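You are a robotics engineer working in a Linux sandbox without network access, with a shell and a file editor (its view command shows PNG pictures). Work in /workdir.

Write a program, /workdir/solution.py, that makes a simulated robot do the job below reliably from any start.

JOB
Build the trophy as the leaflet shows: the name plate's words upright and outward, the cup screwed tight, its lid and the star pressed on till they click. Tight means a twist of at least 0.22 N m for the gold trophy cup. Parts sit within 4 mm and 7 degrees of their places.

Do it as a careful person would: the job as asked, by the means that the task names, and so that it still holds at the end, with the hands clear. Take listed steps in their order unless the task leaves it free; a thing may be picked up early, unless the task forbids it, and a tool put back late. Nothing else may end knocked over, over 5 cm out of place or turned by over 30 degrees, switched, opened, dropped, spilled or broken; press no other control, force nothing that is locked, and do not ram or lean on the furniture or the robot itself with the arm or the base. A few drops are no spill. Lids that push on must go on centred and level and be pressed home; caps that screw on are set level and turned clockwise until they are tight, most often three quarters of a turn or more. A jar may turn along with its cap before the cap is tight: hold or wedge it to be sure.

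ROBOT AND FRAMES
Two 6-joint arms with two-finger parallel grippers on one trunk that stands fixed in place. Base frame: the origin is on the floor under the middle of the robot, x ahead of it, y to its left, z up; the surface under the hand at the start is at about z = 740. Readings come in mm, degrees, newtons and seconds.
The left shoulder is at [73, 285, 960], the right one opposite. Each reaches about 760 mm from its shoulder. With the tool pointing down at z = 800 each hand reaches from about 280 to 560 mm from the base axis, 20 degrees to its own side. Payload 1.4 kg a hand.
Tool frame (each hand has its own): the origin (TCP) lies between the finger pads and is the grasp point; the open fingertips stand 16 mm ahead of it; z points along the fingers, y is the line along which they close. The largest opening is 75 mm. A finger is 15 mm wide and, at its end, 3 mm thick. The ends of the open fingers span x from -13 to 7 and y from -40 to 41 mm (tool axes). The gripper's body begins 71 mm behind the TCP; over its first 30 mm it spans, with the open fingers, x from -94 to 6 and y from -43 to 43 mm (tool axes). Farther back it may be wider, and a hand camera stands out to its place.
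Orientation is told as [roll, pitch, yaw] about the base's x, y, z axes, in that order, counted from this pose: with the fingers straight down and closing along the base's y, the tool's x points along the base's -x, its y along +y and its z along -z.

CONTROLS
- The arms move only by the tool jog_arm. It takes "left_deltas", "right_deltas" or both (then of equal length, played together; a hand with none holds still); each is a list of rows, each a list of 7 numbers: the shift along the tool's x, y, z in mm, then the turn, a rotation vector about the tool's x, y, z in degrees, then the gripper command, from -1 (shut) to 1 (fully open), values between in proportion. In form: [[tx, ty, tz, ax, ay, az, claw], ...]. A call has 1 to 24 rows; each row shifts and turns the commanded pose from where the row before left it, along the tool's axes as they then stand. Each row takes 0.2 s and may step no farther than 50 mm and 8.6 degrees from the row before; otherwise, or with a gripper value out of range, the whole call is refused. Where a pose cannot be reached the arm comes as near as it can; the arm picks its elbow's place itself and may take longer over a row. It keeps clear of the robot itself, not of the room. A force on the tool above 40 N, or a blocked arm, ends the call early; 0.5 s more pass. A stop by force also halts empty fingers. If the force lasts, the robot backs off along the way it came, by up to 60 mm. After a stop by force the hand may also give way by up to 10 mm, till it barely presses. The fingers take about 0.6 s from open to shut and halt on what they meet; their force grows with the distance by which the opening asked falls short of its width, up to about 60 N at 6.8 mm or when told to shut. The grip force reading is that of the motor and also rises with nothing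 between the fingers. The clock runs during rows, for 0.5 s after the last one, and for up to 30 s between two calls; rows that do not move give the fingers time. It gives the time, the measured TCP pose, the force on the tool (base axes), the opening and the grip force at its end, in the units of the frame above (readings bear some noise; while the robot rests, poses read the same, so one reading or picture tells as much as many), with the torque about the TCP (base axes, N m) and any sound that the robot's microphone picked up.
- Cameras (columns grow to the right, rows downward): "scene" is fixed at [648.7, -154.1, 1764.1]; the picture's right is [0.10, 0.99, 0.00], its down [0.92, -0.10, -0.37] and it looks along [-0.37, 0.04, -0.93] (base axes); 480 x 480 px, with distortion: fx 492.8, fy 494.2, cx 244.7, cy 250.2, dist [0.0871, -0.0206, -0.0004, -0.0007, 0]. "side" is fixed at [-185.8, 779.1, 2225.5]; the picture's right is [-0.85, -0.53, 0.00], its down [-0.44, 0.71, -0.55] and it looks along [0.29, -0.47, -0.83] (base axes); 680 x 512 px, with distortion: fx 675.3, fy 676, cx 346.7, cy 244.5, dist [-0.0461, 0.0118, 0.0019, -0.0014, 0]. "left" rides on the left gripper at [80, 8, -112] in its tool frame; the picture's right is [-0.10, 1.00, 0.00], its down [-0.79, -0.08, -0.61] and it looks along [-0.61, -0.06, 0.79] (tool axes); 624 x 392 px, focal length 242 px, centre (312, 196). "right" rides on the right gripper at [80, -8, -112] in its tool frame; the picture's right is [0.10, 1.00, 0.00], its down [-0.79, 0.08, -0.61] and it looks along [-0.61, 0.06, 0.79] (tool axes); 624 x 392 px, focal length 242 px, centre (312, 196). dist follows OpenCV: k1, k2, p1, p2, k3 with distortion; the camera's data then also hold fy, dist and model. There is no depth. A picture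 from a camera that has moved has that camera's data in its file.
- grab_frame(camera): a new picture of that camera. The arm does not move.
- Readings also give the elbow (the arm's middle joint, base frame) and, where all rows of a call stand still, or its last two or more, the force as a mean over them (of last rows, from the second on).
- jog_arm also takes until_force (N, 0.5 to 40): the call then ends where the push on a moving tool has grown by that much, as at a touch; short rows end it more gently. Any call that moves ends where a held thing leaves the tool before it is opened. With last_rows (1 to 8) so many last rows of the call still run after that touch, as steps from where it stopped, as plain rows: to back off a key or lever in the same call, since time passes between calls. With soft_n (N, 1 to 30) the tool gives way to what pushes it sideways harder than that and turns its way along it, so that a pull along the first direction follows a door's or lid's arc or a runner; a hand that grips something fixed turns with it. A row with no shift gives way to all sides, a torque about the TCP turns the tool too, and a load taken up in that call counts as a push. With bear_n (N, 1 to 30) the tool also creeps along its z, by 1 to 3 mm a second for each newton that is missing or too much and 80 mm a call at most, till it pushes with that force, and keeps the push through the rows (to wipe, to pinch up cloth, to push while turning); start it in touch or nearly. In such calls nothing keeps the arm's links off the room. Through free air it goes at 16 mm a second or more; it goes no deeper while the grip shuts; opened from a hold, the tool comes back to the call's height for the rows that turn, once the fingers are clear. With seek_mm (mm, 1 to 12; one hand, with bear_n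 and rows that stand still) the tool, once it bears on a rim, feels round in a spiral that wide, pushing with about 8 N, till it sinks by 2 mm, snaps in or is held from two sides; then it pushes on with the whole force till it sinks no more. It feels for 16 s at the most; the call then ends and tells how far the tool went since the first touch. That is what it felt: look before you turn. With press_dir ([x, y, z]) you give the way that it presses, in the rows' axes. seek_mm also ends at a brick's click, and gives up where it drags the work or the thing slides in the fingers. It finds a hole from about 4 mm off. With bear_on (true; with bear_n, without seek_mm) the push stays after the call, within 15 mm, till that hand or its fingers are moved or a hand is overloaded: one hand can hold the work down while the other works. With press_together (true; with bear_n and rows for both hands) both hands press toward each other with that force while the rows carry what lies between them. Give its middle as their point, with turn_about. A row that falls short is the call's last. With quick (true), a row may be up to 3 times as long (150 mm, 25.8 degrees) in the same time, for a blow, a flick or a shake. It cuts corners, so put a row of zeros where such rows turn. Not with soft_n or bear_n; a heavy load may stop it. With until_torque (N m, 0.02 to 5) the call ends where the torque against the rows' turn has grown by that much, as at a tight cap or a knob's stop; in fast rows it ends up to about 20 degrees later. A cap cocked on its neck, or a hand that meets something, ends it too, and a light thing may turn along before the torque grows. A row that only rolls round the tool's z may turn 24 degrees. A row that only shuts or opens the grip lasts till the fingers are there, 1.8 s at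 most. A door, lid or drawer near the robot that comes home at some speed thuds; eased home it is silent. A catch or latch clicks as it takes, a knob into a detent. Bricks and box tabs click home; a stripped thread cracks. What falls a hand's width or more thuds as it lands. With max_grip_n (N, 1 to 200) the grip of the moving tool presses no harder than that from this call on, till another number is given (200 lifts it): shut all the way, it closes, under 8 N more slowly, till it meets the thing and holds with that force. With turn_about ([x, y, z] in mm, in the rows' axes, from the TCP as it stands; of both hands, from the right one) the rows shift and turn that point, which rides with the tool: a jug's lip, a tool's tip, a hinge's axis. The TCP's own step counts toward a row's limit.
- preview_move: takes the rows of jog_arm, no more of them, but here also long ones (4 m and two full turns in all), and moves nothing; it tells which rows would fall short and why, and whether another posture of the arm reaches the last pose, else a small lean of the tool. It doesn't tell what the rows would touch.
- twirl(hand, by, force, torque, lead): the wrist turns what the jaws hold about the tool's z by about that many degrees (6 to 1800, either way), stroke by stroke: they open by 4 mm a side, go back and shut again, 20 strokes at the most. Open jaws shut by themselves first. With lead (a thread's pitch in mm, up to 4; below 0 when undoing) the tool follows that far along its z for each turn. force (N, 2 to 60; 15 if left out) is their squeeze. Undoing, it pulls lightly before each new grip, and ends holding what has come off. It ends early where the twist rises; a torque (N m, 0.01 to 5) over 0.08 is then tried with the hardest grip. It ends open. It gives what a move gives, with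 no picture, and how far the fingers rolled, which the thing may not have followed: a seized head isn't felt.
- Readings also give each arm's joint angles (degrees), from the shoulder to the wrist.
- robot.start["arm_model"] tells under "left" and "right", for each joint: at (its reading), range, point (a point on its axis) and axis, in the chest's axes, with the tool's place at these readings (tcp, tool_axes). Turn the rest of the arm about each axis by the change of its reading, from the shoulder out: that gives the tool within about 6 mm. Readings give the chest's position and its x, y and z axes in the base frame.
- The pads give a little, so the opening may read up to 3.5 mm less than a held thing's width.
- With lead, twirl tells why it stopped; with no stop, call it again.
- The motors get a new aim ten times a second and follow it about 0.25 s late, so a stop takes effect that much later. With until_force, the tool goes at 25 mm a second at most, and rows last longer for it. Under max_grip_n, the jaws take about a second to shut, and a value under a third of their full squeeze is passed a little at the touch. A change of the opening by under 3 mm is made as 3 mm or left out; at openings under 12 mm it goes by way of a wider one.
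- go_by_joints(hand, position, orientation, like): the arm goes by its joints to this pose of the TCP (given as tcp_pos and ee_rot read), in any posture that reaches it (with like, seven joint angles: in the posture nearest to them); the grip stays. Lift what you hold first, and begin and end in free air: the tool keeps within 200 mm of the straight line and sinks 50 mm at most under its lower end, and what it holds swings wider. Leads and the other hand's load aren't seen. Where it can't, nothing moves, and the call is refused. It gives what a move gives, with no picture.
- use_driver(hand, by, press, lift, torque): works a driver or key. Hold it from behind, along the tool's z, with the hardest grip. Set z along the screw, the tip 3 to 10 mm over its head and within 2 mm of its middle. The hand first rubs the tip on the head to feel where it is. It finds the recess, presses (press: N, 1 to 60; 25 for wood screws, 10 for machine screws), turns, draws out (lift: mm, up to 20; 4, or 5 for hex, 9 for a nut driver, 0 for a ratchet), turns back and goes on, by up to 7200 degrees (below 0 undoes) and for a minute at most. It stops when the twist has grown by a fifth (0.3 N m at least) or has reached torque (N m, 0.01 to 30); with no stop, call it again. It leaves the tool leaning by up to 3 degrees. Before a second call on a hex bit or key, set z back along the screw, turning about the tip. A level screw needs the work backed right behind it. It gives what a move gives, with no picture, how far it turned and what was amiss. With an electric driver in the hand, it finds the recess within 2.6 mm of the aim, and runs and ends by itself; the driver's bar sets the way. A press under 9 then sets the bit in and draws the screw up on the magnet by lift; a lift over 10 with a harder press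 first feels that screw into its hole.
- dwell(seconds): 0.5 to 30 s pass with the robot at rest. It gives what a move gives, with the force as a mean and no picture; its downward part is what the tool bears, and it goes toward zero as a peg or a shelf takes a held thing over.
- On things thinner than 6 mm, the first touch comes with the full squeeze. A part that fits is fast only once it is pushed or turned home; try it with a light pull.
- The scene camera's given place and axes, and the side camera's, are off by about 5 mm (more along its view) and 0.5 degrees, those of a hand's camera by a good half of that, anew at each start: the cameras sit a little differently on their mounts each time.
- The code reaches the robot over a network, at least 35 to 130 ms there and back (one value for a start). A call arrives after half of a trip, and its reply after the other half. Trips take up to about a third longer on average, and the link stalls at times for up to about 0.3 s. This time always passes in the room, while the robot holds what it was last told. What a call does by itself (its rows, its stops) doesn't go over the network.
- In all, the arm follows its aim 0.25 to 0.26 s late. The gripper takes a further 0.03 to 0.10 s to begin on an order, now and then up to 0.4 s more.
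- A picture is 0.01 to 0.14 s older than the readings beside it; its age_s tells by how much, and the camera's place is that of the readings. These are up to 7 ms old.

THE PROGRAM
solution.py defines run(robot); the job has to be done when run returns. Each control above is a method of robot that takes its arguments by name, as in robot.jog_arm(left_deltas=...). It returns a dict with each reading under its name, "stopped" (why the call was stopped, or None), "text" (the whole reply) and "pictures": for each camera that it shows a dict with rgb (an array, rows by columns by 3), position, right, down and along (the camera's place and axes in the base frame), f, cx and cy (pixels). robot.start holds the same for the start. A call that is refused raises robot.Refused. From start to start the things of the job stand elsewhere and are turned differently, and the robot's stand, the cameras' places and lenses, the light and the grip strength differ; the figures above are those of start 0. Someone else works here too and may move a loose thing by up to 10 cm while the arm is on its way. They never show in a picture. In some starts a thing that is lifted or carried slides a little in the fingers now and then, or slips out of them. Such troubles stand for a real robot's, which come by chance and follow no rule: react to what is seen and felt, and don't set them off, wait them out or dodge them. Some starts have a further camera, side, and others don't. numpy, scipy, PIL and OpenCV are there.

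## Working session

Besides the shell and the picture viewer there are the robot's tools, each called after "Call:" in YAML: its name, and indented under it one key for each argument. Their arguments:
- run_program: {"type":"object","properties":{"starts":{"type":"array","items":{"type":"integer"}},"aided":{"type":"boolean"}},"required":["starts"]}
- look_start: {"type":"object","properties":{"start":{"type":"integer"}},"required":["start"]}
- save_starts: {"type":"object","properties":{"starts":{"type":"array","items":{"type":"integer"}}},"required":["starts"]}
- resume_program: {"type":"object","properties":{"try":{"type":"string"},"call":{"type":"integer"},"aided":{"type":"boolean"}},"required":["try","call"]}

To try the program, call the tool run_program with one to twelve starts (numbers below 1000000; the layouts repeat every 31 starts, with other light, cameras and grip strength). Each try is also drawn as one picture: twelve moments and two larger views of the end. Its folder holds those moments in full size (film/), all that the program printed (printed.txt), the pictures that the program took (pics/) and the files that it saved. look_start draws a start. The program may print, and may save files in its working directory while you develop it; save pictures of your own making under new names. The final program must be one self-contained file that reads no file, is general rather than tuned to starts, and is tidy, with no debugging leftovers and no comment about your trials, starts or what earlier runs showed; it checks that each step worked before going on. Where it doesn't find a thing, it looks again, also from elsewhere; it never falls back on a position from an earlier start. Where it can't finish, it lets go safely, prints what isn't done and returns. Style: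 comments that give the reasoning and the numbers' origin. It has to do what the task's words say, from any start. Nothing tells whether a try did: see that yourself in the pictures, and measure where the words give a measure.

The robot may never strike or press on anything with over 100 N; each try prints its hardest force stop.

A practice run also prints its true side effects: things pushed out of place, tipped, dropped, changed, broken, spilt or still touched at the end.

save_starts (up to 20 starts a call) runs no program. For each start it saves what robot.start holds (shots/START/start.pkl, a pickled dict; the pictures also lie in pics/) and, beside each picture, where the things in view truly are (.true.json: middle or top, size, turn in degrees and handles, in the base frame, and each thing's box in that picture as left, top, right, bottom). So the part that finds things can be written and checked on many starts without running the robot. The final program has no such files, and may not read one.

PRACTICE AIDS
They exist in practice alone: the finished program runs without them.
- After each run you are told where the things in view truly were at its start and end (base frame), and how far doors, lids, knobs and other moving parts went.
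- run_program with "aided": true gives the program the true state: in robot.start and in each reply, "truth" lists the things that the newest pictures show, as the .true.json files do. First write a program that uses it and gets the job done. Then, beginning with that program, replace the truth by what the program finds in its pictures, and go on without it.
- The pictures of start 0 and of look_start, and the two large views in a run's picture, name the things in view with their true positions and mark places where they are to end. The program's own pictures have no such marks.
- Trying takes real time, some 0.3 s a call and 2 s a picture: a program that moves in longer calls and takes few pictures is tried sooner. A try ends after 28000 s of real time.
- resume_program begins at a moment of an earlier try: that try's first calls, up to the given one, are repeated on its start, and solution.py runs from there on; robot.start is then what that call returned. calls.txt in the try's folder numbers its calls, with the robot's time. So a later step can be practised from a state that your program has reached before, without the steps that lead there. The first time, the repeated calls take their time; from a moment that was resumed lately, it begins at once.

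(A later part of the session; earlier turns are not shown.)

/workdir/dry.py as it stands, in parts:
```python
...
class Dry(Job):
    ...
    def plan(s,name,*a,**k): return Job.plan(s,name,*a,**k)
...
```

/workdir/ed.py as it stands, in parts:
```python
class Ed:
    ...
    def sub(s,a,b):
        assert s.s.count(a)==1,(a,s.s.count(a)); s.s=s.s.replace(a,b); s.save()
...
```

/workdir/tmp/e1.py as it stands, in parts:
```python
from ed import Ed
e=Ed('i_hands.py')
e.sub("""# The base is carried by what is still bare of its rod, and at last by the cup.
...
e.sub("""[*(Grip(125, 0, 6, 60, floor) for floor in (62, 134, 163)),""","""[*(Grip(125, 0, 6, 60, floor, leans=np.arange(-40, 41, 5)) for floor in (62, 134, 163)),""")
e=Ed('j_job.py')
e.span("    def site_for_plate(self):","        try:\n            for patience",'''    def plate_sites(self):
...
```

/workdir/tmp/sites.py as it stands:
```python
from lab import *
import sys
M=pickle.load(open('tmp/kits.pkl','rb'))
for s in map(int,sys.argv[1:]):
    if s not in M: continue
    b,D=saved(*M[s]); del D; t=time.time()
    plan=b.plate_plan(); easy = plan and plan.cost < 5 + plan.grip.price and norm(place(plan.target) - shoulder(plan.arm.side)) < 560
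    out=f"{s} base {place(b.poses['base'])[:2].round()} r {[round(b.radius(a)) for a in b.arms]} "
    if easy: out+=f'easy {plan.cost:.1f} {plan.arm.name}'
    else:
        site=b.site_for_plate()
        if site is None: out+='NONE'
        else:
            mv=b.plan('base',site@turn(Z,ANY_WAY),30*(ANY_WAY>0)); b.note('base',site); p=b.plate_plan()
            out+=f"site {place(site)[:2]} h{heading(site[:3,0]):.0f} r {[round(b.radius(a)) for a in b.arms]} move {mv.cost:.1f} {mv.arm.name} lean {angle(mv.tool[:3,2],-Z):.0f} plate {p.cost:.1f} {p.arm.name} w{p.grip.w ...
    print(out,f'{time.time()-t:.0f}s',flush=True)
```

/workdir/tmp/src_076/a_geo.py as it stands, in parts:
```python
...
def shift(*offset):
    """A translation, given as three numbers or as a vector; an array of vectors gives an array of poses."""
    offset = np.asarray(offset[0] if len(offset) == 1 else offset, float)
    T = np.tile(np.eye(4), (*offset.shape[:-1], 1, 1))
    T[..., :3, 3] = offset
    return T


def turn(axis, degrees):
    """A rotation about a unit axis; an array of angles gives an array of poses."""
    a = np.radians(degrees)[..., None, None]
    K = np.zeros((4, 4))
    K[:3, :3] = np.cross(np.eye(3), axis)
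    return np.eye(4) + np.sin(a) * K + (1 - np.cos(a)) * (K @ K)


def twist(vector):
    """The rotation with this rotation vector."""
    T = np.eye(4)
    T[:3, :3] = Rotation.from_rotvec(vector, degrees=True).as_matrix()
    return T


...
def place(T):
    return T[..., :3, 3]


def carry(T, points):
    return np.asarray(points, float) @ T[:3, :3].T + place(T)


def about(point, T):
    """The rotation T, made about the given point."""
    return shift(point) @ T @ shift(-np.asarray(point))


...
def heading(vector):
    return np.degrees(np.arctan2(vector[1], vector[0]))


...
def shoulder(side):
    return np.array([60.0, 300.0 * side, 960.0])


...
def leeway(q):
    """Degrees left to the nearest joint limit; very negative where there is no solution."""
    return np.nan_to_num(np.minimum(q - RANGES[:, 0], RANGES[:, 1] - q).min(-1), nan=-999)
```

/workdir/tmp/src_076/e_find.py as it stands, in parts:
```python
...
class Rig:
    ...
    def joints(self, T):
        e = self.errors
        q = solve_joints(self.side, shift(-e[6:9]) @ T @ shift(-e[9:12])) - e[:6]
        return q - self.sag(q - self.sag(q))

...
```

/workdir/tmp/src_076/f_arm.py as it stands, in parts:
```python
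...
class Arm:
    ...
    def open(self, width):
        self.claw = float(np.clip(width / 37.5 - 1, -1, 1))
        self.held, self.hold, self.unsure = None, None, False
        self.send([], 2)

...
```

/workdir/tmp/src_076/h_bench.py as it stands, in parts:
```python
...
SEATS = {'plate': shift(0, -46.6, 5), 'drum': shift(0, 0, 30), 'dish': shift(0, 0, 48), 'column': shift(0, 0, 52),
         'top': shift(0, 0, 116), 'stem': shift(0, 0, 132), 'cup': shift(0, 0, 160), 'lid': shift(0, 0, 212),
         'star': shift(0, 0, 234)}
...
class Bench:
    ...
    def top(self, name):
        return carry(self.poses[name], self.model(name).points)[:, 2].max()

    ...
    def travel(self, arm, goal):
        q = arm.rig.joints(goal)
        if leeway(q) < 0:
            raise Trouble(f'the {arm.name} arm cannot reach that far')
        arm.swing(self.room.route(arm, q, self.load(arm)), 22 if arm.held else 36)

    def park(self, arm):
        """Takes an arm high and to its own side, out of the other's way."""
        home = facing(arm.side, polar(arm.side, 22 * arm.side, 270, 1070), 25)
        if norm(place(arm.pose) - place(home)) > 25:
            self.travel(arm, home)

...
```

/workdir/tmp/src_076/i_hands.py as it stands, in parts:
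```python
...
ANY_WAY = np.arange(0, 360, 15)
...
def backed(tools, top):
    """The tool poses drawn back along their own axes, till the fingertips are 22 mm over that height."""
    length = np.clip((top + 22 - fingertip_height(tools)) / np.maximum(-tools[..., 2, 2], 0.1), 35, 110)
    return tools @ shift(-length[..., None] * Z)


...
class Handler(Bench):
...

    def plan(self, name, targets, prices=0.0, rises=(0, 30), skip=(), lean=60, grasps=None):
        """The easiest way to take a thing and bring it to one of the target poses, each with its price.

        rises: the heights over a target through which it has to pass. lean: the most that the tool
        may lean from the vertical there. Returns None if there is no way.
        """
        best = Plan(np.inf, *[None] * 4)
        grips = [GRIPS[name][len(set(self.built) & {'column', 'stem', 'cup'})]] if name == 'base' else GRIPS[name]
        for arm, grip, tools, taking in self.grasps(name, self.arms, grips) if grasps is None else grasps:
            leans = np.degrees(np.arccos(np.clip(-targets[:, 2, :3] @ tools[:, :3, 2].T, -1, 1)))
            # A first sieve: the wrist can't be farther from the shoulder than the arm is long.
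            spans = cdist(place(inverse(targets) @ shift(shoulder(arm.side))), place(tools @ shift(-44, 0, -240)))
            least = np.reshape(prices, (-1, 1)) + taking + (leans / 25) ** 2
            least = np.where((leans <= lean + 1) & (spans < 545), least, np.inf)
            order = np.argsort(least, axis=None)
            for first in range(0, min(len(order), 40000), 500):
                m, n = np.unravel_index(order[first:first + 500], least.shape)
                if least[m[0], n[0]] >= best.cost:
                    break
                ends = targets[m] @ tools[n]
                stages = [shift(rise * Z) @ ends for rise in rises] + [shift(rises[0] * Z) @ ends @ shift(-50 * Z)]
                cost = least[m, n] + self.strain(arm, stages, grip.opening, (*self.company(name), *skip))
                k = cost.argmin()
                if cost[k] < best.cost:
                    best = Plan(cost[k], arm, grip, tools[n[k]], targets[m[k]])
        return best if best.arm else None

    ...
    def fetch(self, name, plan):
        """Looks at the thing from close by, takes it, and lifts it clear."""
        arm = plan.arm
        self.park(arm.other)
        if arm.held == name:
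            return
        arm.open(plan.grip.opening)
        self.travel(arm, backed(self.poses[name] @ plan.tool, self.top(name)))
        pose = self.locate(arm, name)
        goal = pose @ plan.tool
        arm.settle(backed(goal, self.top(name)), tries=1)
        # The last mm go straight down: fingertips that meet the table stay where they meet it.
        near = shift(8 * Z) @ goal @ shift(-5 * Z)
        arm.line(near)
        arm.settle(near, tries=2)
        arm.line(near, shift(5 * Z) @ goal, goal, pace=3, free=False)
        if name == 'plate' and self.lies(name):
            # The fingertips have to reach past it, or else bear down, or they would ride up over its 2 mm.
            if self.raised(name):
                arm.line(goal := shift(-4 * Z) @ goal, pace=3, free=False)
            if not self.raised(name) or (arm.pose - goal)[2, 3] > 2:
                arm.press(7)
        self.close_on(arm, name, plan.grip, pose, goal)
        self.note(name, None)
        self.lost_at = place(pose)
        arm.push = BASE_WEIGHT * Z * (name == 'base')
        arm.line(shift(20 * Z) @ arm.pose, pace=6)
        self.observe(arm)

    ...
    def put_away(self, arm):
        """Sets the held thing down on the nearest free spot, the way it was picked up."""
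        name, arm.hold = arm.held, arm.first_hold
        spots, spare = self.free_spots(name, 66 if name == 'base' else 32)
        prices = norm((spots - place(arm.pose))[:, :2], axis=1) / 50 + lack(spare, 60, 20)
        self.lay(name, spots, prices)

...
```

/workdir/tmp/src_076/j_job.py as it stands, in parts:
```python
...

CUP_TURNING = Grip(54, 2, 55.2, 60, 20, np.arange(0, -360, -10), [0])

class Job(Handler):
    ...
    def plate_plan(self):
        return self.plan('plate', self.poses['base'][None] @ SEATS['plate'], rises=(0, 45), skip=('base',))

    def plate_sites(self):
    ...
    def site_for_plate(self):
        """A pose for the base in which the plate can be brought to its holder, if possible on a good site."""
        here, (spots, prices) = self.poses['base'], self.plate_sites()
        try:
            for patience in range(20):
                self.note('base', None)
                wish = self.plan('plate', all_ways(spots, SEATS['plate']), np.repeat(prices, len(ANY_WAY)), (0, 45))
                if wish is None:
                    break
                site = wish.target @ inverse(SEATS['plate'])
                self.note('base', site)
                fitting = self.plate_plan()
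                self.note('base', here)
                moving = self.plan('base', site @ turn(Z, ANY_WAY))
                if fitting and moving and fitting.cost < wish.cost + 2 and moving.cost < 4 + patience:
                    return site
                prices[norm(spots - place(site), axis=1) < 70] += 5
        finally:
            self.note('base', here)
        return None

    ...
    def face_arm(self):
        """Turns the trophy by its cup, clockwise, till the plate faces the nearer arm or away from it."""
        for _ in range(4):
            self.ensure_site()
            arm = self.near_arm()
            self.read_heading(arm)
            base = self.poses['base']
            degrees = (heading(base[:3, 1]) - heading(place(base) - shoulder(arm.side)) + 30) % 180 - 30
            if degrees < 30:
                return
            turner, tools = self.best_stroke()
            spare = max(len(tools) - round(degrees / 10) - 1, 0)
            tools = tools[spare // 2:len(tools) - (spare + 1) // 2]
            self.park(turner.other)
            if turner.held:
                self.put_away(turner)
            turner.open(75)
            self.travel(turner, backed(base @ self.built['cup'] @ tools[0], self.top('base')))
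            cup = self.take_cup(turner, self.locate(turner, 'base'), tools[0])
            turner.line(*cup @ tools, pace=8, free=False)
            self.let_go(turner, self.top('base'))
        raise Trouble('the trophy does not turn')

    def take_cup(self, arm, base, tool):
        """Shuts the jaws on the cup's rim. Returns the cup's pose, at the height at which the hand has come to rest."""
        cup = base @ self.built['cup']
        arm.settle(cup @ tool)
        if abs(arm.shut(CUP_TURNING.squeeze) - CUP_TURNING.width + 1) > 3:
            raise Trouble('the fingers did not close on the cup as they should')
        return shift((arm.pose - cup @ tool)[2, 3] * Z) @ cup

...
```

```bash
cd /workdir && export OMP_NUM_THREADS=1 OPENBLAS_NUM_THREADS=1; python tmp/sites.py $(seq 0 30) > tmp/sites_1.txt 2>&1; cat > tmp/e4.py <<'E'
from ed import Ed
e=Ed('i_hands.py')
e.sub("""rises=(0, 30), skip=(), lean=60, grasps=None):""","""rises=(0, 30), dips=(), skip=(), lean=60, grasps=None):""")
e.sub("""        rises: the heights over a target through which it has to pass. lean: the most that the tool
        may lean from the vertical there. Returns None if there is no way.
""","""        rises: the heights over a target through which it has to pass; dips: its turns there about its y
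        axis. lean: the most that the tool may lean from the vertical there. Returns None if there is no way.
""")
e.sub("""[shift(rises[0] * Z) @ ends @ shift(-50 * Z)]
""","""[shift(rises[0] * Z) @ ends @ shift(-50 * Z)]
                stages += [targets[m] @ turn(Y, dip) @ tools[n] for dip in dips]
""")
e=Ed('j_job.py')
e.sub("""        return self.plan('plate', self.poses['base'][None] @ SEATS['plate'], rises=(0, 45), skip=('base',))
""","""        return self.plan('plate', self.poses['base'][None] @ SEATS['plate'], skip=('base',), **SLOTTING)
""")
e.sub("""np.repeat(prices, len(ANY_WAY)), (0, 45))""","""np.repeat(prices, len(ANY_WAY)), **SLOTTING)""")
e.sub("""CUP_TURNING = Grip""","""SLOTTING = {'rises': (0, 45), 'dips': (-7, 7)}      # the room that slot_plate needs, in mm and degrees
CUP_TURNING = Grip""")
e.sub("""        self.park(arm.other)
        arm.open(75)
        self.travel(arm, backed(self.poses['base'] @ self.built['cup'] @ tools[0], self.top('base')))
        twists""","""        self.reach_for_cup(arm, tools[0])
        twists""")
e.sub("""            self.park(turner.other)
            if turner.held:
                self.put_away(turner)
            turner.open(75)
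            self.travel(turner, backed(base @ self.built['cup'] @ tools[0], self.top('base')))
""","""            self.reach_for_cup(turner, tools[0])
""")
e.sub("""    def take_cup(self, arm, base, tool):""","""    def reach_for_cup(self, arm, tool):
        \"\"\"Brings the open hand over the cup. Far out, it has to lean away from the arm to get that high.\"\"\"
        self.park(arm.other)
        if arm.held:
            self.put_away(arm)
        arm.open(75)
        goal = backed(self.poses['base'] @ self.built['cup'] @ tool, self.top('base'))
        across = carry(turn(Z, heading(place(goal) - shoulder(arm.side))), -Y)
        goals = np.array([about(place(goal), twist(lean * across)) @ goal for lean in range(0, 16, 3)])
        self.travel(arm, goals[np.argmax(leeway(arm.rig.joints(goals)) > 1)])

    def take_cup(self, arm, base, tool):""")
E
python tmp/e4.py; python tmp/sites.py $(seq 0 30) > tmp/sites_2.txt 2>&1; diff tmp/sites_1.txt tmp/sites_2.txt | grep '^[<>]' | sort -k2,2n -s | cut -c1-150; python dry.py 102 103
```

```text
< 2 base [353. -35.] r [445, 395] easy 14.2 left 0s
> 2 base [353. -35.] r [445, 395] site [280. -60.] h-165 r [422, 326] move 0.3 left lean 5 plate 3.3 left w62 0s
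< 19 base [501. -40.] r [557, 512] site [300. 160.] h-150 r [278, 519] move 3.7 left lean 25 plate 4.3 left w62 0s
> 19 base [501. -40.] r [557, 512] site [320. 160.] h-150 r [295, 528] move 3.9 left lean 25 plate 4.7 left w62 0s
< 22 base [456.  78.] r [454, 547] site [440.  80.] h-135 r [439, 537] move 1.3 left lean 10 plate 18.2 right w2 0s
> 22 base [456.  78.] r [454, 547] NONE 7s
< 28 base [318. -40.] r [427, 366] site [280.  80.] h-165 r [311, 439] move 0.3 right lean 5 plate 4.1 left w62 0s
> 28 base [318. -40.] r [427, 366] site [280.  80.] h-165 r [311, 439] move 0.3 right lean 5 plate 4.4 left w62 0s
< 30 base [ 500. -108.] r [600, 480] site [420. -40.] h-150 r [495, 444] move 1.1 right lean 15 plate 16.2 left w2 0s
> 30 base [ 500. -108.] r [600, 480] site [ 400. -120.] h-135 r [540, 385] move 0.8 right lean 15 plate 18.1 left w2 1s
102 ok 8s moves 4 worst (1.4, 'lid') own (20, 'name', 'withdraw<let_go') gap (10, 'name', 'fetch<insert_plate') views 4 []
```

```bash
cd /workdir && ls src && wc -l src/*.py && diff -r tmp/src_076 src | head -200
```

```text
a_geo.py
b_shapes.py
c_parts.py
d_view.py
e_find.py
f_arm.py
g_room.py
h_bench.py
i_hands.py
j_job.py
z_run.py
   154 src/a_geo.py
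   162 src/b_shapes.py
    76 src/c_parts.py
   201 src/d_view.py
   250 src/e_find.py
   202 src/f_arm.py
   163 src/g_room.py
   395 src/h_bench.py
   415 src/i_hands.py
   485 src/j_job.py
    13 src/z_run.py
  2516 total
diff -r tmp/src_076/g_room.py src/g_room.py
95c95
<         tool, places, _ = chain(arm.side, q + arm.rig.errors[:6])
---
>         tool, places, axes = chain(arm.side, q + arm.rig.errors[:6])
96a97,99
>         # By the fixed cameras' pictures, a motor stands 100 mm out along the fifth axis, and a bracket 65 mm
>         # round the fourth joint. The last eight spheres are the two long links, which end in that joint.
>         motor = places[..., 4, :] + 65 * arm.side * axes[..., 4, :]
98,99c101,102
<         centres = np.concatenate([hand, np.stack(links, -2)], -2) + arm.rig.errors[6:9]
<         return centres, np.r_[spheres[:, 3], [40] * len(links)]
---
>         centres = np.concatenate([hand, np.stack([motor, *links], -2)], -2) + arm.rig.errors[6:9]
>         return centres, np.r_[spheres[:, 3], 38, [45] * 7, 65]
108,109c111,112
<             theirs, their_radii = self.body(arm.other, arm.other.q, arm.other.opening)
<             for centre, radius in [*zip(theirs[-21::2], their_radii[-21::2]), (place(arm.other.pose), 10)]:
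---
>             theirs, sizes = self.body(arm.other, arm.other.q, arm.other.opening)
>             for centre, radius in [*zip(theirs[sizes > 0], sizes[sizes > 0]), (place(arm.other.pose), 10)]:
diff -r tmp/src_076/i_hands.py src/i_hands.py
147c147
<     def plan(self, name, targets, prices=0.0, rises=(0, 30), skip=(), lean=60, grasps=None):
---
>     def plan(self, name, targets, prices=0.0, rises=(0, 30), dips=(), skip=(), lean=60, grasps=None):
150,151c150,151
<         rises: the heights over a target through which it has to pass. lean: the most that the tool
<         may lean from the vertical there. Returns None if there is no way.
---
>         rises: the heights over a target through which it has to pass; dips: its turns there about its y
>         axis. lean: the most that the tool may lean from the vertical there. Returns None if there is no way.
167a168
>                 stages += [targets[m] @ turn(Y, dip) @ tools[n] for dip in dips]
diff -r tmp/src_076/j_job.py src/j_job.py
6a7
> SLOTTING = {'rises': (0, 45), 'dips': (-7, 7)}      # the room that slot_plate needs, in mm and degrees
34c35
<         return self.plan('plate', self.poses['base'][None] @ SEATS['plate'], rises=(0, 45), skip=('base',))
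---
>         return self.plan('plate', self.poses['base'][None] @ SEATS['plate'], skip=('base',), **SLOTTING)
51c52
<                 wish = self.plan('plate', all_ways(spots, SEATS['plate']), np.repeat(prices, len(ANY_WAY)), (0, 45))
---
>                 wish = self.plan('plate', all_ways(spots, SEATS['plate']), np.repeat(prices, len(ANY_WAY)), **SLOTTING)
358,360c359
<         self.park(arm.other)
<         arm.open(75)
<         self.travel(arm, backed(self.poses['base'] @ self.built['cup'] @ tools[0], self.top('base')))
---
>         self.reach_for_cup(arm, tools[0])
417,421c416
<             self.park(turner.other)
<             if turner.held:
<                 self.put_away(turner)
<             turner.open(75)
<             self.travel(turner, backed(base @ self.built['cup'] @ tools[0], self.top('base')))
---
>             self.reach_for_cup(turner, tools[0])
425a421,431
> 
>     def reach_for_cup(self, arm, tool):
>         """Brings the open hand over the cup. Far out, it has to lean away from the arm to get that high."""
>         self.park(arm.other)
>         if arm.held:
>             self.put_away(arm)
>         arm.open(75)
>         goal = backed(self.poses['base'] @ self.built['cup'] @ tool, self.top('base'))
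>         across = carry(turn(Z, heading(place(goal) - shoulder(arm.side))), -Y)
>         goals = np.array([about(place(goal), twist(lean * across)) @ goal for lean in range(0, 16, 3)])
>         self.travel(arm, goals[np.argmax(leeway(arm.rig.joints(goals)) > 1)])
```

```bash
cd /workdir && cat src/i_hands.py
```

```text
# ---------------------------------------------------------------------------------------------
# Fetching things and setting them down.
# ---------------------------------------------------------------------------------------------

ANY_WAY = np.arange(0, 360, 15)


class Grip:
    """How the pads meet a part.

    height: on the z axis of a frame in the part. ahead: of the TCP. width: of the part there.
    squeeze: in N. floor: the fingertips' least height. spins, leans: the tool's turns about
    that axis and from it. price: counts against this grip in planning.
    """

    def __init__(self, height, ahead, width, squeeze, floor,
                 spins=ANY_WAY, leans=np.arange(0, 360, 5), frame=np.eye(4), price=0):
        self.width, self.squeeze, self.floor, self.frame, self.price = width, squeeze, floor, frame, price
        self.pads, self.opening = carry(frame, height * Z), min(width + 24, 75)
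        pad = shift(0.45 * ahead - 4, 0, ahead)         # on the finger's slanting middle line
        tools = frame @ shift(height * Z) @ turn(Z, spins)[:, None] @ turn(Y, -np.array(leans)) @ DOWN @ inverse(pad)
        self.tools = tools.reshape(-1, 4, 4)

    def tools_for(self, pose):
        """The tool's poses on a part at that pose, with the fingers pointing down and clear of the table."""
        tools, frame = pose @ self.tools, pose @ self.frame
        # The jaws close level, but round a part that lies on its side they may turn by 30 degrees.
        standing = frame[2, 2] > 0.9
        tools = tools[(abs(tools[..., 2, 1]) < (0.06 if abs(frame[2, 2]) > 0.9 else 0.51)) & (tools[..., 2, 2] < -0.45)]
        lowest = fingertip_height(tools) - abs(tools[..., 2, 1]) * self.opening / 2
        floor = frame[2, 3] + self.floor if standing else TABLE - 1.5
        return shift(np.maximum(floor - lowest, 0)[:, None] * Z) @ tools


def by_foot(height, ahead, width):
    """A grip on a toppled part, from its side or from below, that leaves its head free for the other hand."""
    return Grip(height, ahead, width, 40, 0, np.r_[-30:31:15, 150:211:15], np.arange(65, 296, 10))


def across_star(x, y, spin, width):
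    """A grip on the lying star, at that place from its middle."""
    return Grip(5, 9, width, 25, -1.5, [spin, spin + 180], frame=inverse(STAR_LYING) @ shift(x, y, 0))


def across_plate(y, spin, width):
    """A grip on the lying plate, that far from its middle toward a long edge."""
    return Grip(1, 14, width, 50, -1.5, [spin, spin + 180], np.arange(-50, 51, 5),
                inverse(resting('plate')) @ shift(0, y, 0), 1)


# Heights and widths are the models'. A part's first grip is for putting it in, its second for holding it out.
# The base is carried by what is still bare of its rod, and at last by the cup; leaning by more than
# 40 degrees, the wrist can't lift it.
# The plate is best held by its ends, where the camera sees its face, and else by its faces; the leans
# keep the hand off the rod. The star is held out by its lower points.
GRIPS = {'base': [*(Grip(125, 0, 6, 60, floor, leans=np.arange(-40, 41, 5)) for floor in (62, 134, 163)),
                  Grip(214, 2, 55.2, 60, 180, leans=[-15, 0, 15])],
         'plate': [Grip(33, 9, 62, 50, 27, [90], np.arange(40, 65, 5)),
                   Grip(33, 14, 62, 50, 0, [90, 270], np.r_[75:106:5, 255:286:5]),
                   Grip(33, 9, 2, 50, 27, [0, 180], np.r_[-50:-10:5, 60], price=10)],
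         'drum': [Grip(9, 9, 55.7, 40, 1), by_foot(7, 9, 55.7)],
         'dish': [Grip(4, 10, 53.6, 40, -1.5), by_foot(4, 9, 53.6)],
         'column': [Grip(60, 0, 39.1, 30, 20), by_foot(12, 4, 39.1)],
         'top': [Grip(10, 9, 47.7, 40, 1), by_foot(9, 9, 47.7)],
         'stem': [Grip(26, 4, 24, 60, 6), by_foot(2, 5, 32)],
         'cup': [Grip(54, 2, 55.2, 40, 20), by_foot(34, 4, 53)],
         'lid': [Grip(26, 8, 15.8, 40, 19), by_foot(7.4, 8, 56)],
         'star': [Grip(35.9, 5, 36.1, 60, 0, [90], [22]), across_star(0, 16, 90, 22.3)]}
# Further grips, only for moving these two away from where they are hard to take.
SPARE_GRIPS = {'plate': [across_plate(0, 0, 38), *(across_plate(y, 90, 62) for y in (-12, 0, 12))],
               'star': [across_star(0, -5.8, 90, 36.1), across_star(0, 5.6, 0, 49),
                        across_star(3.5, 4.9, 54, 36.1), across_star(-3.5, 4.9, -54, 36.1)]}
FINGERTIP = np.array([[x, 0, FINGER[-1][0], 1] for x in FINGER[-1][1:3]])
BASE_WEIGHT = 8.0                               # N, weighed by the arm

# A way to move a thing: the arm, its grip, the tool's pose in the thing's frame, and where to.
Plan = namedtuple('Plan', 'cost arm grip tool target')


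def lack(value, wanted, unit):
    """The price of a value that falls short of the wanted one. A price of 1 is a slight drawback, 10 a grave one."""
    return (np.maximum(wanted - value, 0) / unit) ** 2


def leaning(tools):
    """The angles by which tools lean from pointing straight down."""
    return np.degrees(np.arccos(np.clip(-tools[..., 2, 2], -1, 1)))


def fingertip_height(tools):
    return (tools[..., 2, :] @ FINGERTIP.T).min(-1)


def backed(tools, top):
    """The tool poses drawn back along their own axes, till the fingertips are 22 mm over that height."""
    length = np.clip((top + 22 - fingertip_height(tools)) / np.maximum(-tools[..., 2, 2], 0.1), 35, 110)
    return tools @ shift(-length[..., None] * Z)


def all_ways(spots, rest=np.eye(4)):
    """Poses on these spots, in every heading."""
    return (shift(spots)[:, None] @ turn(Z, ANY_WAY) @ rest).reshape(-1, 4, 4)


def crowding(arm, tools, opening, other_tool, other_opening):
    """How awkwardly near to the other hand each of these tool poses brings an arm's hand."""
    own, theirs = (S[S[:, 3] > 0] for S in (hand_spheres(arm.side, opening), hand_spheres(-arm.side, other_opening)))
    centres = carry(other_tool, theirs[:, :3])
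    gap = np.array([(cdist(carry(tool, own[:, :3]), centres) - own[:, 3:] - theirs[:, 3]).min() for tool in tools])
    return np.where(gap > 25, lack(gap, 70, 15), np.inf)


class Handler(Bench):
    def strain(self, arm, stages, opening, skip):
        """How awkward it is to lead the tool through these stages (each an array of poses); inf if it can't."""
        q = arm.rig.joints(np.array(stages))
        spare = leeway(q).min(0)
        cost = np.full(len(spare), np.inf)
        q, spare, able = q[:, spare > 1.5], spare[spare > 1.5], spare > 1.5
        if able.any():
            gap = self.room.clearance(arm, q, opening, skip=(*skip, 'other arm'), floor=False).min(0)
            # Best are 14 degrees to each joint's limit, a straight wrist, and 15 mm to everything.
            cost[able] = lack(spare, 14, 5) + ((q[0, :, 4] - 90) / 30) ** 2 + (q[0, :, 5] / 80) ** 2
            cost[able] += np.where(gap > 1, lack(gap, 15, 7), np.inf)
            # The robot's shelf shouldn't come between the camera and what the fingers hold.
            eye, aim = (place(np.array(stages)[:, able] @ T) for T in (arm.rig.mount, shift(25 * Z)))
            share = np.clip((eye - SHELF)[..., 2] / np.maximum(eye - aim, 1)[..., 2], 0, 1)
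            cost[able] += lack((eye[..., 0] + share * (aim - eye)[..., 0]).min(0), SHELF[0] + 20, 8)
        return cost

    def company(self, name):
        """The obstacles that a hand has to come near in taking a thing."""
        return ('base', 'rod') if name == 'base' else (name, 'stand') if self.raised(name) else (name,)

    def grasps(self, name, arms, grips):
        """For each arm and grip: the tool's poses in the thing's frame, and how awkward each is to take."""
        for arm, grip in itertools.product(arms, grips):
            if arm.held == name and arm.grip is grip:
                yield arm, grip, inverse(arm.hold)[None], np.zeros(1)
            elif name in self.poses and not arm.held and len(tools := grip.tools_for(self.poses[name])):
                stages = [tools, backed(tools, self.top(name)), shift(20 * Z) @ tools]
                taking = grip.price + self.strain(arm, stages, grip.opening, self.company(name))
                yield arm, grip, inverse(self.poses[name]) @ tools[taking < np.inf], taking[taking < np.inf]

    def plan(self, name, targets, prices=0.0, rises=(0, 30), dips=(), skip=(), lean=60, grasps=None):
        """The easiest way to take a thing and bring it to one of the target poses, each with its price.

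        rises: the heights over a target through which it has to pass; dips: its turns there about its y
        axis. lean: the most that the tool may lean from the vertical there. Returns None if there is no way.
        """
        best = Plan(np.inf, *[None] * 4)
        grips = [GRIPS[name][len(set(self.built) & {'column', 'stem', 'cup'})]] if name == 'base' else GRIPS[name]
        for arm, grip, tools, taking in self.grasps(name, self.arms, grips) if grasps is None else grasps:
            leans = np.degrees(np.arccos(np.clip(-targets[:, 2, :3] @ tools[:, :3, 2].T, -1, 1)))
            # A first sieve: the wrist can't be farther from the shoulder than the arm is long.
            spans = cdist(place(inverse(targets) @ shift(shoulder(arm.side))), place(tools @ shift(-44, 0, -240)))
            least = np.reshape(prices, (-1, 1)) + taking + (leans / 25) ** 2
            least = np.where((leans <= lean + 1) & (spans < 545), least, np.inf)
            order = np.argsort(least, axis=None)
            for first in range(0, min(len(order), 40000), 500):
                m, n = np.unravel_index(order[first:first + 500], least.shape)
                if least[m[0], n[0]] >= best.cost:
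                    break
                ends = targets[m] @ tools[n]
                stages = [shift(rise * Z) @ ends for rise in rises] + [shift(rises[0] * Z) @ ends @ shift(-50 * Z)]
                stages += [targets[m] @ turn(Y, dip) @ tools[n] for dip in dips]
                cost = least[m, n] + self.strain(arm, stages, grip.opening, (*self.company(name), *skip))
                k = cost.argmin()
                if cost[k] < best.cost:
                    best = Plan(cost[k], arm, grip, tools[n[k]], targets[m[k]])
        return best if best.arm else None

    def close_on(self, arm, name, grip, pose, goal):
        """Shuts the jaws on a thing at that pose, with the tool at the goal."""
        if norm(place(arm.pose) - place(goal)) > 2.5:
            arm.nudge(goal, free=False)
        width = arm.shut(grip.squeeze)
        print('    shut', name, width, place(arm.pose) - place(goal), rotvec(arm.pose @ inverse(goal)))  #DBG
        # The pads give by up to 3.5 mm.
        if not max(grip.width - 4.5, 0.5) < width < grip.width + 2.5:
            self.let_go(arm, carry(pose, self.model(name).points)[:, 2].max())
            raise Trouble(f'the fingers did not close on the {name} as they should')
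        hold = inverse(arm.pose) @ pose
        arm.held, arm.grip = name, grip
        arm.hold = arm.first_hold = shift(-carry(hold, grip.pads)[1] * Y) @ hold

    def fetch(self, name, plan):
        """Looks at the thing from close by, takes it, and lifts it clear."""
        arm = plan.arm
        self.park(arm.other)
        if arm.held == name:
            return
        arm.open(plan.grip.opening)
        self.travel(arm, backed(self.poses[name] @ plan.tool, self.top(name)))
        pose = self.locate(arm, name)
        goal = pose @ plan.tool
        arm.settle(backed(goal, self.top(name)), tries=1)
        # The last mm go straight down: fingertips that meet the table stay where they meet it.
        near = shift(8 * Z) @ goal @ shift(-5 * Z)
        arm.line(near)
        arm.settle(near, tries=2)
        arm.line(near, shift(5 * Z) @ goal, goal, pace=3, free=False)
        if name == 'plate' and self.lies(name):
            # The fingertips have to reach past it, or else bear down, or they would ride up over its 2 mm.
            if self.raised(name):
                arm.line(goal := shift(-4 * Z) @ goal, pace=3, free=False)
            if not self.raised(name) or (arm.pose - goal)[2, 3] > 2:
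                arm.press(7)
        self.close_on(arm, name, plan.grip, pose, goal)
        self.note(name, None)
        self.lost_at = place(pose)
        arm.push = BASE_WEIGHT * Z * (name == 'base')
        arm.line(shift(20 * Z) @ arm.pose, pace=6)
        self.observe(arm)

    def withdraw(self, arm, goal):
        """Moves the tool straight toward a pose, as far as the arm reaches and keeps off the robot itself."""
        poses = np.array([between(arm.pose, goal, part) for part in np.linspace(0, 1, 11)])
        q = arm.rig.joints(poses)
        centres, radii = self.room.body(arm, np.nan_to_num(q), arm.opening)
        gap = (self.room.own_gap(arm, np.nan_to_num(q), centres) - radii)[:, :-8].min(1)
        reached = np.cumprod((leeway(q) > min(leeway(arm.q) - 0.5, 1)) & (gap > min(gap[0] - 1, 3))).sum()
        if reached > 1:
            arm.line(poses[reached - 1])

    def let_go(self, arm, top):
        """Opens the fingers and draws them back till they are over that height."""
        arm.open(arm.opening + 20)
        self.withdraw(arm, backed(arm.pose, top))
        if fingertip_height(arm.pose) < top + 10:
            self.withdraw(arm, shift((top + 20 - fingertip_height(arm.pose)) * Z) @ arm.pose)

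    def set_down(self, arm, target):
        name, goal = arm.held, target @ inverse(arm.hold)
        self.travel(arm, shift(25 * Z) @ goal)
        self.observe(arm)
        # If the thing has shifted in the fingers, the table will turn it back; only its height matters.
        planned, lowest = (carry(pose, self.model(name).points)[:, 2].min() for pose in (target, goal @ arm.hold))
        goal = shift((planned - lowest) * Z) @ goal
        arm.settle(shift(8 * Z) @ goal, tries=1)
        arm.line(shift(-2 * Z) @ goal, pace=3, free=False)
        if arm.push.any():
            arm.press(0)
        if name == 'star':
            middle = carry(target, MODELS[name].middle)
            target = shift(*middle[:2], TABLE) @ turn(Z, heading(target[:3, 2]) + 90) @ STAR_LYING
        self.note(name, target)
        self.let_go(arm, self.top(name))
        self.locate(arm, name)

    def free_spots(self, name, radius):
        """Places on the table with room for a thing of that radius, and the room to spare at each."""
        spots = np.dstack([self.room.centres, np.full(Room.CELLS, TABLE)])[::2, ::2].reshape(-1, 3)
        skip = (name, 'rod') if name == 'base' else (name,)
        # A hand needs no room at the table's edge, so a mm to spare counts threefold there.
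        spare = np.minimum(self.room.gap(spots, skip) - radius, 3 * (self.room.lookup(self.room.table, spots) - radius))
        return spots[spare > 15], spare[spare > 15]

    def put_away(self, arm):
        """Sets the held thing down on the nearest free spot, the way it was picked up."""
        name, arm.hold = arm.held, arm.first_hold
        spots, spare = self.free_spots(name, 66 if name == 'base' else 32)
        prices = norm((spots - place(arm.pose))[:, :2], axis=1) / 50 + lack(spare, 60, 20)
        self.lay(name, spots, prices)

    def relay(self, name, arms):
        """Moves a part to where these arms have it at hand: 400 mm out, mid-way in the reach of an upright tool."""
        spots, spare = self.free_spots(name, 32)
        radii = np.array([norm((spots - shoulder(arm.side))[:, :2], axis=1) for arm in arms])
        spare = np.minimum(spare, spots[:, 0] - SHELF[0] - 32)
        self.lay(name, spots, (((radii - 400) / 50) ** 2).mean(0) + lack(spare, 80, 20))

    def lay(self, name, spots, prices):
        """Moves a thing to the best of these spots."""
        rests, grip = [resting(name)], next((arm.grip for arm in self.arms if arm.held == name), None)
        if grip is GRIPS['star'][0]:
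            # Held along its axis, the star is stood on its peg at a slant, from which it sinks flat.
            rests = [shift(0, STAR_MIDDLE, 3) @ turn(X, 52) @ turn(Z, 180)]
        elif name == 'plate' and grip in GRIPS[name][::2]:
            rests = [np.eye(4)]
        elif name in TILTS and (grip is GRIPS[name][1] or self.lies(name)):
            rests = toppled(name)
        targets = np.concatenate([all_ways(spots, rest) for rest in rests])
        self.move(name, targets, np.tile(np.repeat(prices, len(ANY_WAY)), len(rests)))

    def move(self, name, targets, prices=0.0):
        grasps = self.grasps(name, self.arms, GRIPS[name] + SPARE_GRIPS[name]) if name in SPARE_GRIPS else None
        plan = self.plan(name, targets, prices, grasps=grasps)
        if plan is None:
            raise Trouble(f'there is no way to move the {name}')
        print('  move', name, plan.arm.name, round(plan.cost, 1), place(plan.target), heading(plan.target[:3, 0]), angle(plan.tool[:3, 2], -Z))  #DBG
        self.fetch(name, plan)
        self.set_down(plan.arm, plan.target)

    def meetings(self, name, taker, takes):
        """Yields plans for the other hand to hold a part out, each with one of the taker's poses on the part."""
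        giver = taker.other
        spots = np.mgrid[280:521:60, -120:121:80, 900:1061:80].reshape(3, -1).T
        wrists = (turn(X, np.arange(-60, 61, 20))[:, None] @ turn(Z, np.arange(-90, 91, 30))).reshape(-1, 4, 4)
        tools = np.array([facing(taker.side, spot, np.arange(10, 91, 20)) for spot in spots])
        tools = (tools[..., None, :, :] @ wrists).reshape(-1, 4, 4)
        prices = self.strain(taker, [tools, tools @ shift(-70 * Z)], 60, ()) + (leaning(tools) / 25) ** 2
        tools, prices = tools[prices < 30], prices[prices < 30]
        # A part is passed low and well inside the table's edge: what falls may bounce about as far as it dropped.
        margins = self.room.lookup(self.room.table, place(tools))
        prices += np.minimum(lack(margins, tools[:, 2, 3] - TABLE - 30, 40), 16)
        grasps = self.grasps(name, [giver], [giver.grip if giver.held else GRIPS[name][1]])
        for take, (_, grip, own, taking) in itertools.product(takes, grasps):
            # The star's points leave so little to hold that it has to be taken in an easy, well measured posture.
            if len(own) and (name != 'star' or taking.min() < 4):
                grasp = giver, grip, own, taking + crowding(giver, own, grip.width, take, GRIPS[name][0].opening)
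                if plan := self.plan(name, tools @ inverse(take), prices, (0,), lean=120, grasps=[grasp]):
                    yield plan, take

    def hand_over(self, name, takers, flip=np.eye(4)):
        """Gets a part into one of these hands in the grip for putting it in, and returns that hand.

        A lying part can only be picked up from its side, but has to be put in along its axis. So the
        other hand picks it up and holds it out. flip: takes the part as if it were turned by that.
        """
        grip = GRIPS[name][0]
        takes = flip @ grip.tools[leaning(grip.tools) < 56]
        if name in ROUND:
            takes = takes[(leaning(takes) < 1) & (abs(takes[:, 0, 1]) > 0.999)]     # across the jaws that hold it
        for _ in range(3):
            options = [option for taker in takers for option in self.meetings(name, taker, takes)]
            if options:
                break
            self.relay(name, [taker.other for taker in takers])
        else:
            raise Trouble(f'the {name} cannot be held out')
        plan, take = min(options, key=lambda option: option[0].cost)
        giver, taker = plan.arm, plan.arm.other
        print('  pass', round(plan.cost, 1), place(plan.target), giver.rig.joints(plan.target @ plan.tool), taker.rig.joints(plan.target @ take))  #DBG
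        self.fetch(name, plan)
        mark('fetched')  #DBG
        self.travel(giver, plan.target @ inverse(giver.hold))
        self.observe(giver)
        taker.open(grip.opening)
        pose = giver.pose @ giver.hold
        self.lost_at = place(pose)
        self.travel(taker, pose @ take @ shift(-70 * Z))
        mark('met')  #DBG
        for back in (35, 12):
            pose = self.sight_held_out(taker, pose)
            taker.settle(pose @ take @ shift(-back * Z), tries=2)
        taker.line(pose @ take, pace=4)
        self.close_on(taker, name, grip, pose @ flip, pose @ take)
        giver.open(giver.opening + 12)
        self.withdraw(giver, giver.pose @ shift(-60 * Z))
        self.park(giver)
        giver.open(75)
        self.observe(taker)
        return taker

    def regrip_plate(self):
        """Passes the plate from hand to hand till it is held by its upper corners, its words toward the camera."""
        words = 0
        for _ in range(5):
            # Each pass changes the edge that is held and, unless the words are merely upside down, the face.
            flip = about(MODELS['plate'].middle, turn(Y if words else X, 180))
            takers = [arm.other for arm in self.arms if arm.held] or self.arms
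            words = self.read_plate(self.hand_over('plate', takers, flip))
            if words > 0:
                return
        raise Trouble('the words on the plate cannot be made out')

    @staticmethod
    def sight_held_out(taker, guess):
        """The pose of the part in the other hand, from a picture of the taker's camera."""
        view, giver = taker.look(), taker.other
        hand = fingers(giver.opening, 1).moved(guess @ inverse(giver.hold))
        fit = view.fit(MODELS[giver.held], guess, (4, 4, 4, 2, 2, 2), 14, hand)
        print('    held out', round(fit.support, 2), place(inverse(guess) @ fit.pose), rotvec(inverse(guess) @ fit.pose))  #DBG
        if fit.support < 0.45:
            giver.unsure = True
            raise Trouble(f'the {giver.held} is not seen in the other hand')
        return fit.pose

    def retreat(self, arm):
        """Takes a hand up out of harm's way, with what it still holds."""
        arm.resync()
        if arm.held and abs(arm.opening - arm.width) > min(0.5 * arm.width, 5):
            self.lost_at = place(arm.pose)
            arm.open(75)
        if arm.held == 'base':
            arm.push = BASE_WEIGHT * Z
            return self.put_away(arm)
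        if not arm.held and arm.claw < 1:
            self.let_go(arm, TABLE)
        lowest = carry(arm.pose, self.load(arm))[:, 2].min() if arm.held else fingertip_height(arm.pose)
        at_trophy = 'base' in self.poses and norm((place(arm.pose) - place(self.poses['base']))[:2]) < 60
        over = self.top('base') if at_trophy else TABLE + ROD_TIP
        if lowest < over + 20:
            self.withdraw(arm, shift((over + 25 - lowest) * Z) @ arm.pose)
        if not arm.held:
            arm.open(75)

    def recover(self, part, again):
        """Finds out afresh where everything is. After a repeated mishap, the part is also found or taken anew."""
        for arm in self.arms:
            self.retreat(arm)
        if again and part in self.poses:
            self.lost_at = place(self.poses.pop(part))
        self.take_stock()
        doubtful = [arm for arm in self.arms if arm.held and (arm.unsure or again or arm.grip not in GRIPS[arm.held])]
        for arm in self.arms:
            arm.unsure = False
        for arm in doubtful:
            if arm.grip in GRIPS['plate']:
                self.regrip_plate()
            else:
                self.put_away(arm)
```

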